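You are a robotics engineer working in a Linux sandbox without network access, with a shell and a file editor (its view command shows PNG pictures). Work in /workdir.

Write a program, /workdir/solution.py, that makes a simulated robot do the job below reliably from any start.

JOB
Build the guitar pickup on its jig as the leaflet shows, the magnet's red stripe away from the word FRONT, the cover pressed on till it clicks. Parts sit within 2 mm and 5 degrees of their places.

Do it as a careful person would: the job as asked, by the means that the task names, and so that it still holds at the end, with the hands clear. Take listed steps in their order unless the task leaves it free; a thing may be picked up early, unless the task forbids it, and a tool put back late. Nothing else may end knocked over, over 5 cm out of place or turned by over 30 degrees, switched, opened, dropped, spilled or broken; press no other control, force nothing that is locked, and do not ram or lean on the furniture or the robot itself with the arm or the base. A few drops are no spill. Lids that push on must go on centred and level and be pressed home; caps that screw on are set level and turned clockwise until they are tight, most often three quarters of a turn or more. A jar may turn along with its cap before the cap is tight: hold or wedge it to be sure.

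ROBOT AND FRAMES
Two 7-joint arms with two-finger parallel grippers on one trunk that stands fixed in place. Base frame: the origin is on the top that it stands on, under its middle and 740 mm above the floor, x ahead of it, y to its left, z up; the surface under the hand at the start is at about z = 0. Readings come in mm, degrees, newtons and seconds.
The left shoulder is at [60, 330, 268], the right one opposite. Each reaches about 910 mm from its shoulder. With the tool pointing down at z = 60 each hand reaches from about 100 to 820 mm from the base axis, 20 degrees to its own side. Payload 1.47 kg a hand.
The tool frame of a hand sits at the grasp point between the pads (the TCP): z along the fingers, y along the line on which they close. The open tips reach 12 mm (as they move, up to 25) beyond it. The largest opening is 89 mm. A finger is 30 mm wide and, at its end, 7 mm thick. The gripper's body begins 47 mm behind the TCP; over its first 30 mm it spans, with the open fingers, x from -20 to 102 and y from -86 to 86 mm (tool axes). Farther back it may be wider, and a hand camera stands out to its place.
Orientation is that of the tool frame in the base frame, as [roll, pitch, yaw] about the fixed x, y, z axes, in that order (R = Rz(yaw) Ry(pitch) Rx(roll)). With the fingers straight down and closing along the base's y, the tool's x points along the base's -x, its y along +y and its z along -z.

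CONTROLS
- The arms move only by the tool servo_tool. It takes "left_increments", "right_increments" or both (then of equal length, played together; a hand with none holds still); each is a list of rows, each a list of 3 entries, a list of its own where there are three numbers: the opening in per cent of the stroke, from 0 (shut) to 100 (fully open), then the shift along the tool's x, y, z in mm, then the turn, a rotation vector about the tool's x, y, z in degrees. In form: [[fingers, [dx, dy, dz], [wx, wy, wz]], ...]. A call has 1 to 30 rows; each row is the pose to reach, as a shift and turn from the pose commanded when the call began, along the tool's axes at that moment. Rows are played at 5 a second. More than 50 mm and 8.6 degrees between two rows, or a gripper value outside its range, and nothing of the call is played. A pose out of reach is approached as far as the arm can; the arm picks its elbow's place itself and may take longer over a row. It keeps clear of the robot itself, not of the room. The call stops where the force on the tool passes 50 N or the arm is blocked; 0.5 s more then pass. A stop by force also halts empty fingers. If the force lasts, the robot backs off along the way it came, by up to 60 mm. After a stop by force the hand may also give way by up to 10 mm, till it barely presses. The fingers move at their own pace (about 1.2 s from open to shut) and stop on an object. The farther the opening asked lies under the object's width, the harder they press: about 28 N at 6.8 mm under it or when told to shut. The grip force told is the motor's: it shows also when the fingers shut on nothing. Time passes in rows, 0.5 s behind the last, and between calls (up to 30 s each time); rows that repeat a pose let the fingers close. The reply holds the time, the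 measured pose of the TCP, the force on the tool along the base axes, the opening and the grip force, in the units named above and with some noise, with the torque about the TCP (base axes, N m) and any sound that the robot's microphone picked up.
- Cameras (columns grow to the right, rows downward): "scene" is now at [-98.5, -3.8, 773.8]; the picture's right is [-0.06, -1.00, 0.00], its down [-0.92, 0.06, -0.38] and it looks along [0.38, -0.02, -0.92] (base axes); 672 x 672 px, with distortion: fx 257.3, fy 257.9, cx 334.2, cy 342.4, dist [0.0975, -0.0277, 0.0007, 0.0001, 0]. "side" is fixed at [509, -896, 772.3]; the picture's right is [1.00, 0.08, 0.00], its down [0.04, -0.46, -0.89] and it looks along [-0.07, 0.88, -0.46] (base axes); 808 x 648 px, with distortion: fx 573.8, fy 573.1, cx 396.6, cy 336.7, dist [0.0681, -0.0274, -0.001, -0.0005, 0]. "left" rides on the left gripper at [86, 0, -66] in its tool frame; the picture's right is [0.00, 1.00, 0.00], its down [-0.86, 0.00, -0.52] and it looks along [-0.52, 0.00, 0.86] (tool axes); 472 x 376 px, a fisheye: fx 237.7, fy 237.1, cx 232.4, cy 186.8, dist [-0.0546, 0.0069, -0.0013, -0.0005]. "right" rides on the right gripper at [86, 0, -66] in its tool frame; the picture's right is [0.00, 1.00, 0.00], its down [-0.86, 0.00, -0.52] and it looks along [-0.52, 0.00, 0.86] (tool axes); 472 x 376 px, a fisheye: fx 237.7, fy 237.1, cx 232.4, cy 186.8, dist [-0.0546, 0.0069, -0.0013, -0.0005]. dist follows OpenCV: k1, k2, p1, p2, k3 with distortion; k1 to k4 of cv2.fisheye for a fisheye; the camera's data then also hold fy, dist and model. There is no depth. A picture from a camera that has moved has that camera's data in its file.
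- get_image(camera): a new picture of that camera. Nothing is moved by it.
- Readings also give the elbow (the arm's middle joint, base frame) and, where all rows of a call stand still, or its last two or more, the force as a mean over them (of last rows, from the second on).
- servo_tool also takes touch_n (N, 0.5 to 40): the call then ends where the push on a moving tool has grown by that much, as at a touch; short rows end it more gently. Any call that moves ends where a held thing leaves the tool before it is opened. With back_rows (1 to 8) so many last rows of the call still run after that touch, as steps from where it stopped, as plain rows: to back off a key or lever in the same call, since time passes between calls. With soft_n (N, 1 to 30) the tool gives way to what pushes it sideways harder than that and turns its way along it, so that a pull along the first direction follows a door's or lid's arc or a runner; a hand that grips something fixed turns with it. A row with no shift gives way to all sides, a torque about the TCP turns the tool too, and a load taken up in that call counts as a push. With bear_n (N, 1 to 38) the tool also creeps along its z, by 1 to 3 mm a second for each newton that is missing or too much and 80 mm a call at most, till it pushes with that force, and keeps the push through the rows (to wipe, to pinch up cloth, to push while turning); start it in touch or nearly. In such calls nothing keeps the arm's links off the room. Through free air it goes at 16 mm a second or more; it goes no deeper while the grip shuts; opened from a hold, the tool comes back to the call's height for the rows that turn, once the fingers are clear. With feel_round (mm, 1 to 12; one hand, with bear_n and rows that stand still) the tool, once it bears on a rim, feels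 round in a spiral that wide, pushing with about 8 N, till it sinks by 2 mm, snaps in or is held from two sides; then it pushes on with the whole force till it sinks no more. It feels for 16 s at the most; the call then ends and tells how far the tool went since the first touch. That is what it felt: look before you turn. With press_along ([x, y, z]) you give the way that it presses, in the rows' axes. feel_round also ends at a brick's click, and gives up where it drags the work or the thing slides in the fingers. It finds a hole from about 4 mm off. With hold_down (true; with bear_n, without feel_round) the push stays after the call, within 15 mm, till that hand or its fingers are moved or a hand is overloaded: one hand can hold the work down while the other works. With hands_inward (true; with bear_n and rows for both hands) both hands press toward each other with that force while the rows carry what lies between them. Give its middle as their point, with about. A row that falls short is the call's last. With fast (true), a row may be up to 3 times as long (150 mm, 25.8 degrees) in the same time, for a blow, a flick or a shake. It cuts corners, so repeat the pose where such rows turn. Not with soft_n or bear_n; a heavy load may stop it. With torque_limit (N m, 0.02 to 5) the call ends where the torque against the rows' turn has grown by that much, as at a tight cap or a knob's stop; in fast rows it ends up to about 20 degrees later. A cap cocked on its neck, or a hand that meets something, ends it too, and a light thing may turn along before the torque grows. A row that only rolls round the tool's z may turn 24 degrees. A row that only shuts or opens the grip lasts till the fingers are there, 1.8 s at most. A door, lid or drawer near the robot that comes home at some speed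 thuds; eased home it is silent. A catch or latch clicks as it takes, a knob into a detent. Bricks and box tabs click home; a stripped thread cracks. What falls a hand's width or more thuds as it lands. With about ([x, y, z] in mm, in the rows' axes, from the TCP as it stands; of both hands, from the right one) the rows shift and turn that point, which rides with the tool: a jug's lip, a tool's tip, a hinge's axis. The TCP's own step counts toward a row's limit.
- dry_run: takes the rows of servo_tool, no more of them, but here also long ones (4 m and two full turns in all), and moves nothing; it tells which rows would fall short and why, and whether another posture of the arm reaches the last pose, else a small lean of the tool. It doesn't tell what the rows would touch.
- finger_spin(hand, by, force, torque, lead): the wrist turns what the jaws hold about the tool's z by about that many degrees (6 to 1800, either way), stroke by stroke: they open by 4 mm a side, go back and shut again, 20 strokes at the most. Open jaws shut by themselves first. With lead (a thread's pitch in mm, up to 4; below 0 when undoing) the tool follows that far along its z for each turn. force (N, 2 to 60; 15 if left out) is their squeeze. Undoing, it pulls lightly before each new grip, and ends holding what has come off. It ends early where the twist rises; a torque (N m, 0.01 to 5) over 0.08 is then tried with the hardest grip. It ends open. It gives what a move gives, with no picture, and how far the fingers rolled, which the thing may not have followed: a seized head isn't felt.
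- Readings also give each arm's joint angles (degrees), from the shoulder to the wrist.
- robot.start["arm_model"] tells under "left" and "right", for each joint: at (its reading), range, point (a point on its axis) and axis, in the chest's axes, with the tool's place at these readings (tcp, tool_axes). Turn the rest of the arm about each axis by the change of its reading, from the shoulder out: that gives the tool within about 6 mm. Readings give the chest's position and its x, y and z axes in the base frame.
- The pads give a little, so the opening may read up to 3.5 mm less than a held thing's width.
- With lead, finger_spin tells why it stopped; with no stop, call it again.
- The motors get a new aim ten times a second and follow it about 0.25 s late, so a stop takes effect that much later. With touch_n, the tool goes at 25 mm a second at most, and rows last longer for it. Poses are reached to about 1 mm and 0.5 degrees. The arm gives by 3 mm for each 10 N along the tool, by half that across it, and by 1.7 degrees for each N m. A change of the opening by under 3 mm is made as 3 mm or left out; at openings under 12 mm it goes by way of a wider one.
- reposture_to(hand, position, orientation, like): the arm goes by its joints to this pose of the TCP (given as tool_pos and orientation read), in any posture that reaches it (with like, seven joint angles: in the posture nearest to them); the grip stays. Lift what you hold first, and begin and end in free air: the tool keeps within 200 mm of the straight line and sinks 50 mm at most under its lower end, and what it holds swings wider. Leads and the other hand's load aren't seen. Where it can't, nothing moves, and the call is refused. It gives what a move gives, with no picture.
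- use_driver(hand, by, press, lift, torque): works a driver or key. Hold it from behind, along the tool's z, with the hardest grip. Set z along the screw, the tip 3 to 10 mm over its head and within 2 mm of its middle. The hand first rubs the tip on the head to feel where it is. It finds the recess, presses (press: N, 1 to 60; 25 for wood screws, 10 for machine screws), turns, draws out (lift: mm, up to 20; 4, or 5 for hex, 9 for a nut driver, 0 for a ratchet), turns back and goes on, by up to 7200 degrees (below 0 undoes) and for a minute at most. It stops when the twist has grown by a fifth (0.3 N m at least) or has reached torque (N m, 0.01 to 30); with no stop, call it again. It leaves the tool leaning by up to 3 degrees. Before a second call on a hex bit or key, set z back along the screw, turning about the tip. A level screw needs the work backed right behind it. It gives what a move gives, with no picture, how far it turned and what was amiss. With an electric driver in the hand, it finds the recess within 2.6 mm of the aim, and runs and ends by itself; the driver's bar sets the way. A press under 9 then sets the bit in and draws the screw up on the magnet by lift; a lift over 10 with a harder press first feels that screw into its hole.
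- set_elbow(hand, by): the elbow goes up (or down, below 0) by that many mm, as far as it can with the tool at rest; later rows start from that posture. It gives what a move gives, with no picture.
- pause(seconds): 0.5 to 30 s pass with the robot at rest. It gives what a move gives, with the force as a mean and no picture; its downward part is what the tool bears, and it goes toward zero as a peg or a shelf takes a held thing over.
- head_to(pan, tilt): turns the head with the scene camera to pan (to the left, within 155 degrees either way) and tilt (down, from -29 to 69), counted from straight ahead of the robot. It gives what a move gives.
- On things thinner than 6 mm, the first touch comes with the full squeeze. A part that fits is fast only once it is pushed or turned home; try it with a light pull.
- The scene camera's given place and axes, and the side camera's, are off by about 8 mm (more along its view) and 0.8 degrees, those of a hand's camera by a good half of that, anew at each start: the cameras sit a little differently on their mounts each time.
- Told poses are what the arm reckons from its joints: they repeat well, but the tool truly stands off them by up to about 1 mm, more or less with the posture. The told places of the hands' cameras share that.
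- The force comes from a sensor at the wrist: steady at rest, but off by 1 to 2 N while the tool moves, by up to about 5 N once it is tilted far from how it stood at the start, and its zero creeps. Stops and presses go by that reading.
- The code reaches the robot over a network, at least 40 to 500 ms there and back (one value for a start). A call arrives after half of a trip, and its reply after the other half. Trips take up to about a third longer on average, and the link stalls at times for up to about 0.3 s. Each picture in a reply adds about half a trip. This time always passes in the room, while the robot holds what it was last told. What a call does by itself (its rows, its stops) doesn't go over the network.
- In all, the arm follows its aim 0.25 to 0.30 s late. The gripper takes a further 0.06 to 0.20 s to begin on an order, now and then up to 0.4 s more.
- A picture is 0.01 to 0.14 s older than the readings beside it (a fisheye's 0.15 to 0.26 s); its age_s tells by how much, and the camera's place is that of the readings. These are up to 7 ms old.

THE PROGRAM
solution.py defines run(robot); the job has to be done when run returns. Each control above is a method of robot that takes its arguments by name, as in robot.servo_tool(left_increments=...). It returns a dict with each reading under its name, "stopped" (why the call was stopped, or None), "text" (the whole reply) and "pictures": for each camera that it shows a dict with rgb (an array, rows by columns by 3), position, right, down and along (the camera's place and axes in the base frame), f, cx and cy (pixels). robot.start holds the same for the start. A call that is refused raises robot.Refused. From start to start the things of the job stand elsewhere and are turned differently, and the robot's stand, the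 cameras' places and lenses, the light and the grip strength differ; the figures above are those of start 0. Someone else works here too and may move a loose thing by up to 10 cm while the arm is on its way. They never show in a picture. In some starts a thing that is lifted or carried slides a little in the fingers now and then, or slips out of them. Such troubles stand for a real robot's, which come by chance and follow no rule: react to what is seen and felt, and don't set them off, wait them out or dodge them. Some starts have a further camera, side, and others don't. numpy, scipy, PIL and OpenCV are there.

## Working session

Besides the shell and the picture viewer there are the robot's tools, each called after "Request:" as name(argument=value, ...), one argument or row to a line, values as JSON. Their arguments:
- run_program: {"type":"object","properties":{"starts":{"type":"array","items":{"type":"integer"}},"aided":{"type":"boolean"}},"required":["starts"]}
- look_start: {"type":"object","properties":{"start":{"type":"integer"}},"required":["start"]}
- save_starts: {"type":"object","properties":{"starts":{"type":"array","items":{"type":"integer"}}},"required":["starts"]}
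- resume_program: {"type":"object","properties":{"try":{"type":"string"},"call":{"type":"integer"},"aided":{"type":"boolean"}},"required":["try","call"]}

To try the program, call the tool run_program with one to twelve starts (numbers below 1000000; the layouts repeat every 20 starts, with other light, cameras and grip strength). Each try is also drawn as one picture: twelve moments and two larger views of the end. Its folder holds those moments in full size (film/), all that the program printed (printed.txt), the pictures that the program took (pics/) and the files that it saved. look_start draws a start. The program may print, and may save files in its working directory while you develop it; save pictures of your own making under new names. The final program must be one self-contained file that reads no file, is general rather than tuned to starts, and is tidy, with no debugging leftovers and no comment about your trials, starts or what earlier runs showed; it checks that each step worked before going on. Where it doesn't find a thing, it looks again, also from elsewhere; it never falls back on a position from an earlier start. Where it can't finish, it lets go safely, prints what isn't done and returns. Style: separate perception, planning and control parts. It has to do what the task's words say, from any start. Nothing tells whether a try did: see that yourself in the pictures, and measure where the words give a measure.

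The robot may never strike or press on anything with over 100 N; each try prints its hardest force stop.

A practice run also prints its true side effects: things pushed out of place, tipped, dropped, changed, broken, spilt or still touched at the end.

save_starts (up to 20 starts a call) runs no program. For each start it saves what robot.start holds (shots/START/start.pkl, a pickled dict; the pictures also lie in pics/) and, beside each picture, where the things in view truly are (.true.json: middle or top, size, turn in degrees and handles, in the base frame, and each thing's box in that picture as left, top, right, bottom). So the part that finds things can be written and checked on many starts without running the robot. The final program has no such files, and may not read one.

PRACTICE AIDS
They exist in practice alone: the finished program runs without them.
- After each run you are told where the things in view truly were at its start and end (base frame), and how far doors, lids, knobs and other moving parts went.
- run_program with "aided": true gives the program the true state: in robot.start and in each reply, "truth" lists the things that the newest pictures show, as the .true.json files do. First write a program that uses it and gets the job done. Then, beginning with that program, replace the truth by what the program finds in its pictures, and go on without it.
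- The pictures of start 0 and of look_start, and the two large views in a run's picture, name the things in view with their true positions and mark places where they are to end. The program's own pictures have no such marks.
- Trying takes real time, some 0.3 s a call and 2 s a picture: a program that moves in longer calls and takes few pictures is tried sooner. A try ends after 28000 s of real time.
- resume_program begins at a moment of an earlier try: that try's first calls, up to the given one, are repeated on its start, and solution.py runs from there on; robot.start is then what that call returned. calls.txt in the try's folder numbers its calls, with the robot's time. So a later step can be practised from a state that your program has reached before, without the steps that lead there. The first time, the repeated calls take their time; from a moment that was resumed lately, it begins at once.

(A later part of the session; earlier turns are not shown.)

```bash
cd /workdir && sed -n 1,420p solution.py
```

```text
"""Builds a guitar pickup on its jig: baseplate, magnet, two bobbins and the cover.

The parts are found and measured by fitting their shapes to the edges in the pictures of the hand
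cameras, which are calibrated on the jig. Lengths are in mm and angles in degrees; a pose is a 4 x 4 matrix.
"""
import itertools
import math
from dataclasses import dataclass, field, replace
from functools import cached_property

import cv2
import numpy as np
from numpy.linalg import inv, norm
from scipy.spatial.transform import Rotation


class Trouble(Exception):
    """A step did not go as planned."""


# ======================================================================================== geometry

def frame(rotation, position):
    pose = np.eye(4)
    pose[:3, :3], pose[:3, 3] = rotation, position
    return pose


def twist(x=0.0, y=0.0, z=0.0, rx=0.0, ry=0.0, rz=0.0):
    """The pose with this shift and this rotation vector."""
    return frame(cv2.Rodrigues(np.radians([float(rx), ry, rz]))[0], [x, y, z])


def untwist(pose):
    return np.r_[pose[:3, 3], Rotation.from_matrix(pose[:3, :3]).as_rotvec(degrees=True)]


def apply(pose, points):
    """The points carried by a pose, or by each of a stack of poses."""
    return points @ pose[..., :3, :3].swapaxes(-1, -2) + (pose[:3, 3] if pose.ndim == 2 else pose[:, None, :3, 3])


def wrap(angle):
    return (angle + 180.0) % 360.0 - 180.0


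def heading(pose):
    return math.degrees(math.atan2(pose[1, 0], pose[0, 0]))


def roll(pose):
    return math.degrees(math.atan2(pose[2, 1], pose[2, 2]))


def tilt(pose):
    """The angle between a pose's z axis and straight up."""
    return math.degrees(math.acos(np.clip(pose[2, 2], -1, 1)))


def angle_between(a, b):
    return math.degrees(math.atan2(norm(np.cross(a, b)), a @ b))


def gap(a, b):
    """Distance and angle between two poses."""
    change = untwist(inv(a) @ b)
    return norm(change[:3]), norm(change[3:])


def pointing_down(x, y, z, yaw):
    """The tool pose with the fingers straight down and the camera standing out towards yaw."""
    return twist(x, y, z, rz=yaw) @ twist(rx=180)


def corners(boxes):
    """The corner points of boxes that are each given by their lowest and highest corner."""
    return np.array([point for box in np.reshape(boxes, (-1, 2, 3)) for point in itertools.product(*box.T)])


def level_grid(x, y, z):
    return np.stack(np.broadcast_arrays(x[:, None], y, float(z)), -1)


def rectangle(length, width, x=0.0, y=0.0):
    return np.array([[-1, -1], [1, -1], [1, 1], [-1, 1]]) * [length / 2, width / 2] + [x, y]


def rounded(length, width, radius, steps, x=0.0, y=0.0):
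    centres = rectangle(length - 2 * radius, width - 2 * radius, x, y)
    angles = np.radians(180 + 90 * np.arange(4)[:, None] + np.linspace(0, 90, steps + 1))
    outline = (centres[:, None] + radius * np.stack([np.cos(angles), np.sin(angles)], -1)).reshape(-1, 2)
    return outline[norm(outline - np.roll(outline, 1, 0), axis=1) > 1e-6]


def circle(radius, x, y):
    return rounded(2 * radius, 2 * radius, radius, 2, x, y)


class Shape:
    """A rigid thing made of upright convex prisms, with sample points along its edges and on its colours."""

    UP = np.array([0.0, 0.0, 1.0])

    def __init__(self, spacing=1.2):
        self.spacing = spacing
        self.solids, self.boxes, self.patches = [], np.zeros((0, 2, 3)), {}
        self.points, self.tangents = np.zeros((0, 3)), np.zeros((0, 3))
        self.faces, self.crease = np.zeros((0, 2, 3)), np.zeros(0, bool)

    @property
    def bounds(self):
        return np.array([self.boxes[:, 0].min(0), self.boxes[:, 1].max(0)])

    @property
    def middle(self):
        return self.bounds.mean(0)

    @cached_property
    def surface(self):
        return np.vstack([self.points[::3], *(patch[:, 0] for patch in self.patches.values())])

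    def paint(self, colour, xs, ys, zs, face):
        """Notes the colour at a grid of points on a face."""
        patch = np.array([[point, face] for point in itertools.product(xs, ys, zs)], float)
        self.patches[colour] = np.vstack([self.patches.get(colour, patch[:0]), patch])

    def edge(self, start, end, faces, crease):
        """Adds an edge between two faces; unless it is a crease it only shows as an outline."""
        length = norm(end - start)
        count = max(1, round(length / self.spacing))
        along = (np.arange(count)[:, None] + 0.5) / count
        self.points = np.vstack([self.points, start + along * (end - start)])
        self.tangents = np.vstack([self.tangents, np.tile((end - start) / length, (count, 1))])
        self.faces = np.vstack([self.faces, np.tile(faces, (count, 1, 1))])
        self.crease = np.r_[self.crease, [crease] * count]

    @staticmethod
    def outward(outline):
        step = np.roll(outline, -1, 0) - outline
        return np.c_[step[:, 1], -step[:, 0], np.zeros(len(step))] / norm(step, axis=1)[:, None]

    def rim(self, outline, z, face, crease=False, sides=None):
        sides = self.outward(outline) if sides is None else np.broadcast_to(sides, (len(outline), 3))
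        for start, end, side in zip(outline, np.roll(outline, -1, 0), sides):
            self.edge(np.r_[start, z], np.r_[end, z], [face, side], crease)

    def mark(self, outline, z, face=UP):
        self.rim(outline, z, face, True, face)

    def solid(self, outline, low, high):
        sides = self.outward(outline)
        self.solids.append((np.vstack([sides, self.UP, -self.UP]), np.r_[(sides[:, :2] * outline).sum(1), high, -low]))
        self.boxes = np.vstack([self.boxes, [[[*outline.min(0), low], [*outline.max(0), high]]]])

    def prism(self, outline, low, high, crease=False):
        self.solid(outline, low, high)
        self.rim(outline, high, self.UP, crease)
        self.rim(outline, low, -self.UP, crease)
        if high - low > 3:
            self.uprights(outline, low, high)

    def uprights(self, outline, low, high):
        sides = self.outward(outline)
        for corner, before, after in zip(outline, np.roll(sides, 1, 0), sides):
            self.edge(np.r_[corner, low + 0.7], np.r_[corner, high - 0.7], [before, after], False)

    def holds(self, point, margin):
        """Whether a point, given in the shape's own frame, lies within a margin of it."""
        return any((normals @ point < offsets + margin).all() for normals, offsets in self.solids)

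    def hides(self, points, eye):
        """Which of the points this shape hides from the eye; all in the shape's own frame."""
        hidden = np.zeros(len(points), bool)
        for normals, offsets in self.solids:
            rate = (eye - points) @ normals.T
            cross = (offsets - 0.08 - points @ normals.T) / np.where(rate == 0, 1e-9, rate)
            hidden |= np.where(rate < 0, cross, 0).max(1) < np.where(rate >= 0, cross, 1).min(1)
        return hidden

    def showing(self, eye):
        """Which edge points show from the eye."""
        facing = ((eye - self.points)[:, None] * self.faces).sum(2) > 0
        shown = np.where(self.crease, facing.any(1), facing[:, 0] != facing[:, 1])
        shown[shown] = ~self.hides(self.points[shown], eye)
        return shown


# ======================================================================================== the things
# Each frame has x along the thing, z up and its origin under the middle. The jig's FRONT is at its -y.

BOARD_TOP = 9.0
MAGNET_REST = twist(-140, 45, BOARD_TOP + 8)
JIG_BODY, JIG_PAD = 18.0, 26.0
PLATE_TOP, SPACER_TOP, PIN_TOP = 9.3, 14.2, 21.4
PIN_X, PIN_Y = 19.2, 7.9
BOBBIN_TOP = 10.6
LEAFLET_SLOPE = 33.0
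FULL_OPENING = 88.9
CAMERA = np.array([86.0, 0.0, -66.0])
SIGNS = (-1, 1)
UP = Shape.UP
ALONG = (-20, -10, 0, 10, 20)

# Mean and spread of log green, log red/green and log green/blue, with the grey board as the unit.
COLOURS = {
    "wood": ((0.10, 0.22, 0.31), (0.42, 0.05, 0.13)),
    "red": ((-0.95, 1.40, 0.25), (0.45, 0.35, 0.35)),
    "black": ((-1.70, 0.00, 0.00), (0.70, 0.20, 0.30)),
    "ferrite": ((-1.25, -0.01, -0.09), (0.55, 0.10, 0.12)),
    "copper": ((-1.30, 0.85, 1.20), (0.80, 0.25, 0.60)),
    "cream": ((0.38, 0.11, 0.21), (0.40, 0.05, 0.09)),
    "gold": ((-0.40, 0.27, 1.75), (0.60, 0.12, 0.50)),
}


def board_shape():
    shape = Shape(6.0)
    shape.solid(rectangle(420, 220), 0, BOARD_TOP)
    shape.solid(rectangle(36, 8, *MAGNET_REST[:2, 3]), BOARD_TOP, MAGNET_REST[2, 3])
    shape.mark(rectangle(420, 220), BOARD_TOP)
    return shape


def jig_shape():
    shape = Shape(2.5)
    shape.prism(rectangle(129.4, 79.2), 0.25, JIG_BODY - 1.1, crease=True)
    shape.solid(rectangle(48, 26.2), JIG_BODY - 1.1, JIG_PAD - 0.6)
    shape.rim(rectangle(48, 26.2), JIG_PAD - 0.6, UP, crease=True)
    shape.boxes[:, 1, 2] = JIG_BODY, JIG_PAD
    return shape


def leaflet_shape(width):
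    shape = Shape()
    shape.solid(rectangle(width + 30, 40, 0, 14), -20, 320)
    return shape


def baseplate_shape():
    shape = Shape()
    shape.prism(rounded(59.9, 31.9, 2.5, 2), 8, PLATE_TOP)
    for end in SIGNS:
        shape.prism(rectangle(13, 12, 35.95 * end), 0, 1.2)
        shape.solid(rectangle(1.2, 12, 29.4 * end), 0, PLATE_TOP)
        shape.solid(rectangle(1.6, 10, 26.6 * end), PLATE_TOP, PLATE_TOP + 3)
        for side in SIGNS:
            shape.prism(rectangle(13.05, 8.8, 20.5 * end, 10.2 * side), PLATE_TOP, SPACER_TOP, crease=True)
            shape.prism(circle(1.1, PIN_X * end, PIN_Y * side), SPACER_TOP, PIN_TOP - 1.4)
            shape.paint("wood", (16 * end, 24 * end), (8 * side, 12 * side), [SPACER_TOP], UP)
            shape.paint("wood", (17 * end, 24 * end), [14.6 * side], [SPACER_TOP - 2.2], (0, side, 0))
    return shape


def magnet_shape():
    shape = Shape()
    shape.prism(rectangle(49.7, 10.3), 0.1, 4.6)
    shape.edge(np.array([-23.7, 0.5, 4.6]), np.array([23.7, 0.5, 4.6]), [UP, UP], True)
    shape.paint("red", ALONG, [2.8], [4.6], UP)
    shape.paint("ferrite", ALONG, [-2.6], [4.6], UP)
    shape.paint("ferrite", ALONG, (-2.6, 2.6), [0.1], -UP)
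    for side in SIGNS:
        shape.paint("ferrite", ALONG, [5.15 * side], [2.2], (0, side, 0))
    return shape


def bobbin_shape(colour):
    shape = Shape()
    flange, coil = rounded(58, 15.1, 7.55, 6), rounded(56.2, 13.3, 6.65, 6)
    shape.prism(flange, 0, 1.3)
    shape.prism(coil, 1.3, BOBBIN_TOP - 1)
    shape.prism(flange, BOBBIN_TOP - 1, BOBBIN_TOP)
    for pole in range(6):
        shape.mark(circle(2.4, 9.6 * (pole - 2.5), 0), BOBBIN_TOP + 0.4)
    shape.paint(colour, ALONG, (-4.8, 4.8), [BOBBIN_TOP], UP)
    shape.paint(colour, ALONG, (-4.8, 4.8), [0], -UP)
    for side in SIGNS:
        shape.paint("copper", ALONG, [6.65 * side], [5.4], (0, side, 0))
    return shape


def cover_shape():
    shape = Shape(1.5)
    outside, inside, window = rounded(63.6, 35.6, 3.3, 3), rounded(61.1, 32.9, 2, 2), rounded(55.2, 26.3, 3, 3)
    shape.rim(outside, 18.3, UP)
    shape.rim(outside, 0.2, -UP)
    shape.uprights(outside, 0, 18.5)
    shape.rim(window, 18.75, UP, True, -Shape.outward(window))
    shape.rim(inside, 0, -UP, False, -Shape.outward(inside))
    for side in SIGNS:
        shape.solid(rectangle(59, 1.2, 0, 17.1 * side), 0.3, 18.3)
        shape.solid(rectangle(1, 31, 31.2 * side, 0), 0.3, 18.3)
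        shape.solid(rectangle(59, 4.4, 0, 15.4 * side), 17.6, 18.3)
        shape.solid(rectangle(4, 31, 29.6 * side, 0), 17.6, 18.3)
        shape.paint("gold", ALONG, [15.4 * side], [18.7], UP)
        shape.paint("gold", ALONG, [17.8 * side], (5, 13), (0, side, 0))
        shape.paint("gold", [31.8 * side], (-8, 8), (5, 13), (side, 0, 0))
    return shape


def tip_reach(opening):
    """How far the finger tips lie beyond the TCP; they swing on an arc as they close."""
    return math.sqrt(52.0 ** 2 - (opening / 2 - 10) ** 2) - 26.5


def hand_boxes(opening):
    """The hand as boxes (low corner, high corner) in the tool frame."""
    tip, pad = tip_reach(opening), opening / 2
    boxes = [((-26, -58, -80), (26, 58, -47)), ((-39, -58, -125), (39, 58, -80)), ((-45, -45, -290), (45, 45, -125)),
             ((-63, -20, -122), (-39, 20, -78)), ((66, -17, -100), (103, 17, -55)), ((39, -7, -125), (70, 7, -85))]
    finger = [((-15, pad, tip - 44), (15, pad + 7, tip)), ((-9, pad + 7, tip - 44), (9, pad + 15, tip - 10)),
              ((-15, pad, -47), (15, pad + 26, tip - 40)), ((-9, pad, -85), (9, max(62, pad + 42), -42))]
    for (x0, y0, z0), (x1, y1, z1) in finger:
        boxes += [((x0, y0, z0), (x1, y1, z1)), ((x0, -y1, z0), (x1, -y0, z1))]
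    return np.array(boxes, float)


def hand_shape(opening, margin=1.0):
    """What of the hand can hide things from its own camera."""
    shape = Shape()
    for low, high in hand_boxes(opening):
        if high[0] < 40:
            shape.solid(rectangle(*(high - low + 2 * margin)[:2], *(high + low)[:2] / 2), low[2], high[2] + margin)
    return shape


@dataclass
class Grip:
    """A way to pinch a part, at a height and a place along it; sense turns the closing line from the part's y."""
    sense: np.ndarray
    width: float
    height: float
    depths: tuple
    shifts: tuple = (0, -6, 6, -12, 12)
    place: float = 0.0

    def tool(self, flip, depth, shift, lean=0.0):
        """The tool in the part's frame, with the tips depth past the pinch and shifted along the pads."""
        pinch = twist(self.place, 0, self.height) @ self.sense @ twist(ry=lean)
        return pinch @ pointing_down(shift, 0, tip_reach(self.width) - depth, flip)

    def at(self, *places):
        return [replace(self, place=place) for place in places]


@dataclass(eq=False)
class Part:
    """A part with its seat on the baseplate (that of the baseplate is on the jig).

    It meets its guides entry above the seat, and has passed their tips when it is less than slack above it.
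    It sits right if it is seen within the tolerance (shift and turn) of its seat.
    """
    name: str
    shape: Shape
    seat: np.ndarray
    entry: float
    slack: float
    fitting_grips: list
    other_grips: list
    turns: tuple = (0, 180)
    tolerance: tuple = (1.9, 1.9, 2.4, 9, 2.5, 3.5)


BOARD, JIG = board_shape(), jig_shape()
ACROSS, ENDWISE, FACEWISE = twist(), twist(rz=90), twist(rx=90)
BOBBIN_GRIPS = [Grip(ACROSS, 15.1, 5.3, (3.5, 2)), Grip(ENDWISE, 58, 5.3, (3, 0), (0, -10, 10, -13, 13)),
                *Grip(ACROSS, 15.1, 5.3, (3.5, 2)).at(-9, 9, -18, 18),
                *Grip(FACEWISE, 11.4, 5.7, (3.5, 0, -2.5)).at(0, -9, 9, -18, 18)]
BASEPLATE = Part("baseplate", baseplate_shape(), twist(z=JIG_BODY), 9, 2.5,
                 [Grip(ACROSS, 31.9, 8.6, (4.6, 3))],
                 [Grip(ENDWISE, 60, 8.6, (4.6, 3)), *Grip(ACROSS, 31.9, 8.6, (4.6, 3)).at(-18, 18),
                  *Grip(ACROSS, 30.5, 12.5, (2.5, 1)).at(-22, 22), Grip(ENDWISE, 84.9, 0.6, (4, 2))])
MAGNET = Part("magnet", magnet_shape(), twist(z=PLATE_TOP), 12.5, 4.65,
              [Grip(ACROSS, 10.3, 2.4, (1.2,), (0,))],
              [Grip(ACROSS, 10.3, 2.4, (3, 1.2, 0.4)), Grip(ENDWISE, 49.7, 2.4, (3, 1.2)),
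               *Grip(ACROSS, 10.3, 2.4, (3, 1.2, 0.4)).at(-9, 9, -16, 16, -22, 22),
               *Grip(FACEWISE, 4.8, 2.4, (3, 0, -2)).at(0, -9, 9, -18, 18)],
              (0,), (1.8, 1.5, 1.3, 9, 2.1, 3))
BLACK = Part("black bobbin", bobbin_shape("black"), twist(0, -PIN_Y, SPACER_TOP), 7.5, 3.5,
             [Grip(ENDWISE, 58, 5.3, (3, 1, -1), (0, -4, 4, -7, 7))], BOBBIN_GRIPS)
CREAM = Part("cream bobbin", bobbin_shape("cream"), twist(0, PIN_Y, SPACER_TOP), 11, 3.5,
             [Grip(ENDWISE, 58, 5.3, (3, 1, -1), (5, -5, 8, -8))], BOBBIN_GRIPS)
COVER = Part("cover", cover_shape(), twist(z=7.9), 17.5, 3.5,
             [Grip(ACROSS, 35.6, 12, (5, 2), (0, -6, 6)), Grip(ENDWISE, 63.6, 12, (5, 2), (0,))],
             [*Grip(ACROSS, 35.6, 12, (5, 0)).at(0, -18, 18), Grip(ENDWISE, 63.6, 12, (5, 0)),
              *Grip(FACEWISE, 18.7, 9.3, (0, -8)).at(0, -18, 18)])
PARTS = (BASEPLATE, MAGNET, BLACK, CREAM, COVER)

MAST = np.array([[(-100, -25, 0), (52, 25, 55)], [(-100, -43, 0), (44, 43, 55)], [(-100, -51, 0), (25, 51, 55)],
                 [(-100, -28, 55), (78, 28, 100)], [(-100, -22, 100), (30, 22, 700)]], float)
TABLE = np.array([[(-500, -900, -100), (900, 900, 0)]], float)

# ======================================================================================== perception

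@dataclass
class Eye:
    """What the calibration finds for a hand: its camera's pose on the tool, the arm's offset and the look of grey."""
    mount: np.ndarray
    shift: np.ndarray = field(default_factory=twist)
    grey: np.ndarray = field(default_factory=lambda: np.full(3, 130.0))


def camera_pose(picture):
    axes = np.column_stack([picture["right"], picture["down"], picture["along"]])
    return frame(Rotation.from_matrix(axes).as_matrix(), picture["position"])


class View:
    """One picture of a hand's fisheye camera, with the told pose of the tool and its opening at that time."""

    def __init__(self, picture, eye, told, opening):
        self.image = picture["rgb"].astype(np.float32)
        self.focal = np.array([picture["f"], picture.get("fy", picture["f"])])
        self.centre = np.array([picture["cx"], picture["cy"]])
        self.lens = [*picture["dist"][3::-1], 1.0]
        self.eye, self.told, self.hand = eye, told, hand_shape(opening)

    @property
    def tool(self):
        return self.eye.shift @ self.told
```

```bash
cd /workdir && sed -n 420,860p solution.py
```

```text
    @property
    def camera(self):
        return self.tool @ self.eye.mount

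    def balance(self, grey):
        """Takes this colour as the camera's grey from now on."""
        self.eye.grey = grey
        vars(self).pop("tones", None)

    @property
    def shades(self):
        return np.sqrt(self.image / self.eye.grey).astype(np.float32)

    @cached_property
    def tones(self):
        logs = np.log(self.image / self.eye.grey + 0.04).astype(np.float32)
        return np.dstack([logs[..., 1], logs[..., 0] - logs[..., 1], logs[..., 1] - logs[..., 2]])

    @cached_property
    def tints(self):
        """For each colour, how like it each pixel is."""
        return {name: np.exp(-0.5 * (((self.tones - mean) / spread) ** 2).sum(2)).astype(np.float32)
                for name, (mean, spread) in COLOURS.items()}

    @cached_property
    def ridges(self):
        """Edge strength times the cosine and sine of twice the edge's direction, at three blurs."""
        soft = cv2.GaussianBlur(260 * self.shades, None, 0.6)
        dx, dy = cv2.Sobel(soft, -1, 1, 0, scale=1 / 8), cv2.Sobel(soft, -1, 0, 1, scale=1 / 8)
        doubled = np.dstack([(dx * dx - dy * dy).sum(2), 2 * (dx * dy).sum(2)])
        doubled /= norm(doubled, axis=2, keepdims=True) + 200
        zoom = 1.6 if self.camera[2, 3] < 185 else 1.0
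        return [cv2.GaussianBlur(doubled, None, blur) for blur in (0.7, 1.2 * zoom, 2 * zoom)]

    def pixels(self, points):
        """Pixels of points given in the camera's frame."""
        radius = np.hypot(points[..., 0], points[..., 1]) + 1e-9
        ray = np.minimum(np.arctan2(radius, points[..., 2]), 1.5)
        bent = ray * np.polyval(self.lens, ray * ray)
        return points[..., :2] * (bent / radius)[..., None] * self.focal + self.centre

    def project(self, points):
        return self.pixels(apply(inv(self.camera), points))

    def facing(self, pose):
        """The cosine of the angle under which the camera looks at a pose's top."""
        eye = apply(inv(pose), self.camera[:3, 3])
        return eye[2] / norm(eye)

    def sample(self, pixels, image=None):
        pixels = np.atleast_3d(pixels.T).T.astype(np.float32)
        return cv2.remap(self.image if image is None else image, pixels[..., 0], pixels[..., 1], cv2.INTER_CUBIC)

    def sees(self, points, others=()):
        """Which points lie in the picture, hidden neither by the hand nor by the other (shape, pose) pairs."""
        pixels = self.project(points)
        seen = (pixels > 4).all(1) & (pixels < np.array(self.image.shape[1::-1]) - 5).all(1)
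        seen &= norm(pixels - self.centre, axis=1) < 0.97 * self.focal[0]
        for shape, pose in [*others, (self.hand, self.tool)]:
            seen[seen] = ~shape.hides(apply(inv(pose), points[seen]), apply(inv(pose), self.camera[:3, 3]))
        return seen

    def ground(self, image, grid, others=()):
        """An image of this view laid out on a grid of points, and where it shows."""
        seen = self.sees(grid.reshape(-1, 3), others).reshape(grid.shape[:2])
        return self.sample(self.project(grid), image), seen

    def outline(self, shape, pose, others=()):
        """The shape's edge points that show: their indices, pixels and normals in the picture."""
        index = np.flatnonzero(shape.showing(apply(inv(pose), self.camera[:3, 3])))
        index = index[self.sees(apply(pose, shape.points[index]), others)]
        pixels = self.project(apply(pose, shape.points[index]))
        along = self.project(apply(pose, shape.points[index] + 0.1 * shape.tangents[index])) - pixels
        return index, pixels, along[:, ::-1] * [-1, 1] / (norm(along, axis=1)[:, None] + 1e-9)

    def edges(self, shape, pose, reach, others=()):
        """Looks up to reach pixels across each showing edge point for the picture's edge."""
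        index, pixels, normals = self.outline(shape, pose, others)
        if not len(index):
            return Edges(index, pixels, normals, np.zeros(0), np.zeros(0))
        steps = np.arange(-reach - 1, reach + 1.01, 0.5)
        across = pixels[:, None] + steps[:, None] * normals[:, None]
        along = (normals[:, ::-1] * [1, -1])[:, None]
        profile = sum(self.sample(across + side * along) for side in (-1, 0, 1)) / 3
        slope = norm(profile[:, 2:] - profile[:, :-2], axis=2)
        before, here, after, steps = slope[:, :-2], slope[:, 1:-1], slope[:, 2:], steps[2:-2]
        merit = np.where((here >= before) & (here > after) & (here > 6), np.sqrt(here), 0)
        merit = merit * np.exp(-(steps / reach) ** 2)
        best = np.arange(len(index)), merit.argmax(1)
        bend = np.minimum(before[best] - 2 * here[best] + after[best], -1e-6)
        offset = steps[best[1]] + np.clip(0.25 * (before[best] - after[best]) / bend, -0.25, 0.25)
        weight = np.where(merit[best] > 0, np.minimum(here[best] / 25, 1), 0)
        return Edges(index, pixels + offset[:, None] * normals, normals, offset, weight)


@dataclass
class Edges:
    """Edges found in a picture for the points of a shape."""
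    index: np.ndarray
    pixels: np.ndarray
    normals: np.ndarray
    offset: np.ndarray
    weight: np.ndarray

    def misfit(self, view, shape, in_camera):
        return ((view.pixels(apply(in_camera, shape.points[self.index])) - self.pixels) * self.normals).sum(1)


def solve(misfit, weight, guess, spread, reach):
    """Robust least squares for parameters that are expected within spread of zero."""
    prior = np.asarray(spread, float) ** -2
    for _ in range(3):
        error = misfit(guess)
        slope = np.stack([(misfit(guess + 0.01 * unit) - error) / 0.01 for unit in np.eye(len(guess))], 1)
        trusted = slope * (weight / (1 + (error / max(reach / 4, 0.45)) ** 2))[:, None]
        guess = guess - np.linalg.solve(trusted.T @ slope + np.diag(prior), trusted.T @ error + prior * guess)
    return guess


def refine(shape, pose, views, spread, reaches=(4, 3, 2, 2, 1.5), others=(), axes=None):
    """The pose near the given one at which the shape's edges best match those in the views.

    The spread tells how far it may shift and turn along its own axes, or along those of another pose.
    """
    pivot = pose if axes is None else frame(axes[:3, :3], apply(pose, shape.middle))
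    local, change = inv(pivot) @ pose, np.zeros(6)
    for reach in reaches:
        found = [view.edges(shape, pivot @ twist(*change) @ local, reach, others) for view in views]
        in_cameras = [inv(view.camera) @ pivot for view in views]

        def misfit(trial):
            moved = twist(*trial) @ local
            return np.concatenate([e.misfit(v, shape, c @ moved) for e, v, c in zip(found, views, in_cameras)])

        change = solve(misfit, np.concatenate([e.weight for e in found]), change, spread, reach)
    return pivot @ twist(*change) @ local


def agreement(shape, pose, view, others=()):
    """The share of the shape's showing edge points that lie on an edge of the picture."""
    found = view.edges(shape, pose, 2.5, others)
    return float(((abs(found.offset) < 0.9) & (found.weight > 0)).sum() / max(len(found.index), 30))


def calibrate(shape, pose, views):
    """Finds how the camera sits on its mount, and the told pose of a shape that lies at a known height."""
    spread = [20, 20, 0.01, 0.3, 0.3, 5] + [8, 8, 12, 1, 1, 1]
    eye, change = views[0].eye, np.zeros(12)
    nominal = eye.mount
    for reach in (14, 12, 9, 7, 5, 4, 3, 2, 2, 1.5):
        found = [view.edges(shape, pose @ twist(*change[:6]), reach) for view in views]

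        def misfit(trial):
            moved, mount = pose @ twist(*trial[:6]), nominal @ twist(*trial[6:])
            return np.concatenate([e.misfit(v, shape, inv(v.told @ mount) @ moved) for e, v in zip(found, views)])

        change = solve(misfit, np.concatenate([e.weight for e in found]), change, spread, reach)
        eye.mount = nominal @ twist(*change[6:])
    return pose @ twist(*change[:6])


LEVEL = (3, 3, 0.01, 0.01, 0.01, 3)


def find_jig(views):
    """The jig is the blue block whose edges fit best; its FRONT is the long side with the white letters."""
    x, y = np.arange(60.0, 520, 2), np.arange(-330.0, 330, 2)
    best, found = 0.45, None
    for view in views:
        tones, seen = view.ground(view.tones, level_grid(x, y, BOARD_TOP + JIG_BODY))
        blue = (seen & (tones[..., 1] < -0.35) & (tones[..., 2] < -0.15)).astype(np.uint8)
        for contour in cv2.findContours(blue, cv2.RETR_EXTERNAL, cv2.CHAIN_APPROX_NONE)[0]:
            (column, row), (across, along), angle = cv2.minAreaRect(contour)
            if 50 < max(across, along) < 85 and 30 < min(across, along) < 60:
                pose = twist(x[0] + 2 * row, y[0] + 2 * column, BOARD_TOP, rz=90 * (across > along) - angle)
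                pose = refine(JIG, pose, [view], [10, 10, 0.01, 0.01, 0.01, 8], (8, 6, 4, 3, 2, 2))
                if agreement(JIG, pose, view) > best:
                    best = agreement(JIG, pose, view)
                    found = max(pose, pose @ twist(rz=180), key=lambda turned: lettering(view, turned))
    return found


def lettering(view, jig):
    band = np.array([(x, y, JIG_BODY - 1) for x in range(-30, 31, 2) for y in range(-35, -20, 2)])
    return view.sample(view.project(apply(jig, band)))[..., 0].mean()


def board_grey(view, jig):
    """The colour that the grey board around the jig has in this camera."""
    x, y = jig[0, 3] + np.arange(-80, 80, 4.0), jig[1, 3] + np.arange(-170, 170, 4.0)
    image, seen = view.ground(view.image, level_grid(x, y, BOARD_TOP), [(JIG, jig)])
    return np.median(image[seen], 0)


def find_board(views, jig):
    start = twist(*jig[:2, 3], jig[2, 3] - BOARD_TOP, rz=heading(jig))
    return refine(BOARD, start, views, [30, 30, 0.01, 0.01, 0.01, 5], (12, 8, 5, 3, 2), [(JIG, jig)])


def find_leaflet(views, board):
    """The leaflet's shape and pose, from the line where paper follows wood; or None."""
    x, y = np.arange(board[0, 3] + 118, 640, 3), np.arange(-450.0, 450, 3)
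    foot = []
    for view in views:
        tones, seen = view.ground(view.tones, level_grid(x, y, 0))
        paper = (seen & (tones[..., 1] < 0.17) & (tones[..., 0] > -0.8)).astype(np.uint8)
        paper = cv2.morphologyEx(paper, cv2.MORPH_OPEN, np.ones((3, 15), np.uint8))
        foot += [(x[row], y[column]) for column, row in enumerate(paper.argmax(0)) if row > 1 and seen[row - 2, column]]
    if len(foot) < 40:
        return None
    foot = np.array(foot)
    lines = [(slope, offset) for slope in np.arange(-0.5, 0.5, 0.01) for offset in np.arange(x[0] - 80, x[-1], 2)]
    on_line = max((abs(foot[:, 0] - slope * foot[:, 1] - offset) < 3 for slope, offset in lines), key=np.sum)
    slope, offset = np.polyfit(foot[on_line, 1], foot[on_line, 0], 1)
    right, left = np.percentile(foot[on_line, 1], [0.5, 99.5])
    middle = (right + left) / 2
    pose = twist(slope * middle + offset, middle, rz=-90 - math.degrees(math.atan(slope)))
    return leaflet_shape(left - right), pose @ twist(rx=-LEAFLET_SLOPE)


def likeness(view, shape, pose, poses, blur, others):
    """How well edges and colours of the picture fit each of the poses, which all lie near the given one."""
    in_camera = inv(view.camera) @ poses
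    showing = view.outline(shape, pose, others)[0]
    if len(showing) < 12:
        return np.zeros(len(poses))
    index = showing[::len(showing) // 130 + 1]
    pixels = view.pixels(apply(in_camera, shape.points[index]))
    x, y = np.moveaxis(view.pixels(apply(in_camera, shape.points[index] + 0.1 * shape.tangents[index])) - pixels, 2, 0)
    ridge = view.sample(pixels, view.ridges[blur])
    fit = ((y * y - x * x) * ridge[..., 0] - 2 * x * y * ridge[..., 1]) / (x * x + y * y + 1e-9)
    edges = (fit.mean(1) - (0.17, 0.12, 0.08)[blur]) * 2.5 * len(showing) / len(shape.points)
    return edges + 0.5 * colouring(view, shape, pose, poses, others)


def colouring(view, shape, pose, poses, others=()):
    """How well the shape's colours show where each of the poses would put them."""
    eye, found = apply(inv(pose), view.camera[:3, 3]), [np.zeros((len(poses), 1))]
    for colour, patch in shape.patches.items():
        points, faces = patch[:, 0], patch[:, 1]
        shown = ((eye - points) * faces).sum(1) > 0.3 * norm(eye - points, axis=1)
        shown &= ~shape.hides(points, eye) & view.sees(apply(pose, points), others)
        if shown.any():
            found.append(view.sample(view.project(apply(poses, points[shown])), view.tints[colour]))
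    return np.hstack(found).mean(1)


def floor_under(points, supports):
    """The height, under each point, of the table and the (shape, pose) pairs that lie on it."""
    floor = np.zeros(points.shape[:-1])
    for support, pose in supports:
        local = apply(inv(pose), points)
        for low, high in support.boxes:
            over = ((local[..., :2] > low[:2] + 1.2) & (local[..., :2] < high[:2] - 1.2)).all(-1)
            floor = np.maximum(floor, over * (pose[2, 3] + high[2]))
    return floor


def hover(shape, poses, supports):
    """How high the shape floats over its supports in each pose."""
    points = apply(poses, shape.surface)
    return (points[..., 2] - floor_under(points, supports)).min(1)


def ends_show(shape, pose, views, others):
    """The share of the edge points at the shape's worse end that lie on edges in the views."""
    found = [view.edges(shape, pose, 2.5, others) for view in views]
    along = np.concatenate([shape.points[edges.index, 0] for edges in found]) / shape.bounds[1, 0]
    hits = np.concatenate([(abs(edges.offset) < 1.2) * edges.weight for edges in found])
    return min((hits[end * along > 0.95].sum() + 2) / ((end * along > 0.95).sum() + 4) for end in SIGNS)


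def first(entry):
    return entry[0]


def flips(shape, pose):
    """The four poses in which a shape fills the same box."""
    centre = twist(*shape.middle)
    return [pose @ centre @ twist(rx=face) @ twist(rz=yaw) @ inv(centre) for face in (0, 180) for yaw in (0, 180)]


class Search:
    """Looks in some views for the pose of a shape that rests on the supports, among other things that may hide it."""

    COARSE = ((1, 2), (1, 2), (0.7, 2))
    FINE = ((0.5, 1), (0.35, 1), (0.25, 1), (0.15, 1))

    def __init__(self, shape, views, supports, others):
        self.shape, self.views, self.supports, self.others = shape, views, supports, others
        self.centre, self.random = twist(*shape.middle), np.random.default_rng(0)

    def best(self, pose, poses, blur):
        """The best of some poses near the given one, with its merit; low and resting poses are the likelier ones."""
        height = hover(self.shape, poses, self.supports)
        poses[:, 2, 3] -= np.minimum(height + 0.5, 0)
        merit = np.mean([likeness(view, self.shape, pose, poses, blur, self.others) for view in self.views], 0)
        merit -= 0.002 * (poses @ self.centre)[:, 2, 3] + 0.02 * np.clip(height - 1.5, 0, 4)
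        return merit.max(), poses[merit.argmax()]

    def polish(self, pose, spread):
        pose = refine(self.shape, pose, self.views, spread, (2, 2, 1.5), self.others)
        return self.best(pose, pose[None].copy(), 0)

    def climb(self, pose, stages=COARSE + FINE):
        for size, blur in stages:
            steps = self.random.normal(size=(160, 6)) * size * [2, 2, 3, 10, 4, 5]
            steps *= self.random.random(steps.shape) < 0.6
            steps[0] = 0
            turns = np.tile(np.eye(4), (len(steps), 1, 1))
            turns[:, :3, :3] = Rotation.from_rotvec(steps[:, 3:], degrees=True).as_matrix()
            poses = pose @ self.centre @ turns @ inv(self.centre)
            poses[:, :3, 3] += steps[:, :3]
            pose = self.best(pose, poses, blur)[1]
        return self.polish(pose, [2, 2, 2, 5, 5, 5])

    def around(self, point, radius):
        """The best pose, on any of the long faces, with its middle near the point; and its merit."""
        steps = np.linspace(-radius, radius, 11)
        shifts, starts = np.array([twist(x, y) for x in steps for y in steps]), []
        for face in (0, 90, 180, 270):
            tried = []
            for yaw in range(0, 180, 12):
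                poses = shifts @ twist(*point[:2], rz=yaw) @ twist(rx=face) @ inv(self.centre)
                poses[:, 2, 3] -= hover(self.shape, poses, self.supports)
                tried.append(self.best(poses[len(poses) // 2].copy(), poses, 2))
            starts += [pose for _, pose in sorted(tried, key=first, reverse=True)[:1 if face else 3]]
        best = max(map(self.climb, starts), key=first)[1]
        return max(map(self.climb, flips(self.shape, best)), key=first)

    def flat(self, pose):
        """The pose laid level on its nearest face, and down on its support if that is near; and whether it is."""
        level = twist(*(pose @ self.centre)[:3, 3], rz=heading(pose))
        flat = level @ twist(rx=90 * round(roll(pose) / 90)) @ inv(self.centre)
        height = hover(self.shape, flat[None], self.supports)[0]
        down = abs(height) < 2.5
        return twist(z=-height * down) @ flat, down

    def settle(self, pose):
        """The best of the poses that differ from this one by a little roll; a level one is preferred."""
        starts = [pose @ self.centre @ twist(rx=turn) @ inv(self.centre) for turn in (-16, 0, 16)]
        merit, pose = max((self.climb(start, self.FINE) for start in (*starts, self.flat(pose)[0])), key=first)
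        flat, down = self.flat(pose)
        flat_merit, flat = self.polish(flat, [2, 2, 0.01 if down else 2, 0.01, 0.01, 3])
        return (flat_merit, flat) if gap(pose, flat)[1] < 10 and flat_merit > merit - 0.08 else (merit, pose)


def poles_up(pose, views):
    """A bobbin's pose, turned over if it is the other flange that has the poles."""
    turned, vote = pose @ twist(z=BOBBIN_TOP, rx=180), 0.0
    poles = np.array([(x, 0, BOBBIN_TOP) for x in (-14.4, -4.8, 4.8, 14.4)])
    ring = np.c_[circle(1, 0, 0), np.zeros(8)]
    for view, (sign, guess) in itertools.product(views, ((1, pose), (-1, turned))):
        if view.facing(guess) > 0.3 and view.sees(apply(guess, poles)).all():
            rings = [apply(guess, poles)[:, None] + radius * ring @ guess[:3, :3].T for radius in (1.2, 4.4)]
            on, beside = (view.sample(view.project(points), view.shades) for points in rings)
            contrast = np.median(np.sqrt(((on - np.median(beside, 1, keepdims=True)) ** 2).mean((1, 2))))
            vote += sign * view.facing(guess) * (min(contrast, 0.15) - 0.075)
    return pose if vote >= 0 else turned


def stripe_shows(pose, views):
    """Whether the top of a magnet at this pose is clearly redder on the stripe's half than on the other."""
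    stripe, contrasts = MAGNET.shape.patches["red"][:, 0], []
    for view in views:
        if view.facing(pose) > 0.3:
            red, plain = (view.sample(view.project(apply(pose, stripe * [1, side, 1])), view.tones) for side in (1, -1))
            contrasts.append((red - plain)[..., 1].mean())
    return bool(contrasts) and np.mean(contrasts) > 0.5


def stripe_up(pose, views):
    """A magnet's pose, turned so that it has its stripe where the views show one."""
    return next((flip for flip in flips(MAGNET.shape, pose) if stripe_shows(flip, views)), pose)


def evidence(shape, views, grid, others):
    """How much something in the shape's colours stands out at each point of a grid."""
    total, cover = 0.0, 0.7
    for view in views:
        image, seen = view.ground(view.image, grid, others)
        backdrop = cv2.medianBlur(np.clip(image, 0, 255).astype(np.uint8), 25).astype(float)
        odd = np.clip(norm(image - backdrop, axis=2) / (0.15 * norm(backdrop, axis=2) + 8) - 1, 0, 1)
        tints = np.dstack([view.sample(view.project(grid), view.tints[colour]) for colour in shape.patches])
        total, cover = total + np.maximum(tints, 0) * (odd * seen)[..., None], cover + seen
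    return (np.atleast_3d(cv2.GaussianBlur(total / cover[..., None], None, 6)) + 0.002).prod(2)


class Scene:
    """What is known of where the things are."""

    def __init__(self):
        self.jig = self.board = None
        self.room, self.loose, self.fitted = [], {}, {}
        self.refuted = {part: [] for part in PARTS}

    def pose(self, part):
        return self.jig @ self.fitted[part] if part in self.fitted else self.loose[part]

    def middle(self, part):
        return apply(self.pose(part), part.shape.middle)

    def seat(self, part):
        return self.jig @ part.seat if part is BASEPLATE else self.pose(BASEPLATE) @ part.seat

    def things(self, but=None):
        parts = [part for part in (*self.fitted, *self.loose) if part is not but]
        return [(JIG, self.jig), *self.room, *((part.shape, self.pose(part)) for part in parts)]

    def supports(self, but=None):
        fitted = [(part.shape, self.pose(part)) for part in self.fitted if part is not but]
        return [(BOARD, self.board), (JIG, self.jig), *fitted]

    def search(self, part, views):
        return Search(part.shape, views, self.supports(part), self.things(part))

    def shows(self, part, pose, view):
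        return agreement(part.shape, pose, view, self.things(part))

    def move_jig(self, pose):
        """Takes a new measure of the jig; the board is one piece with it."""
        self.jig, self.board = pose, pose @ inv(self.jig) @ self.board

    def sight_room(self, views):
        self.board = find_board(views, self.jig)
        leaflet = find_leaflet(views, self.board)
        self.room = [leaflet] if leaflet else self.room

    def spots(self, part, views, near):
        """The places at which the part may lie, the likeliest first."""
        grid = level_grid(np.arange(40.0, 560, 3), np.arange(-360.0, 360, 3), 0)
        grid[..., 2] = floor_under(grid, self.supports(part)) + 6
        chance = evidence(part.shape, views, grid, self.things())
        if near is not None:
            chance *= 0.05 + np.exp(-(norm((grid - near)[..., :2], axis=2) / 110) ** 2)
        for place in self.refuted[part]:
            chance[norm((grid - place)[..., :2], axis=2) < 25] *= 0.3
        for _ in range(5):
            spot = grid.reshape(-1, 3)[chance.argmax()]
            chance[norm((grid - spot)[..., :2], axis=2) < 35] = -1
```

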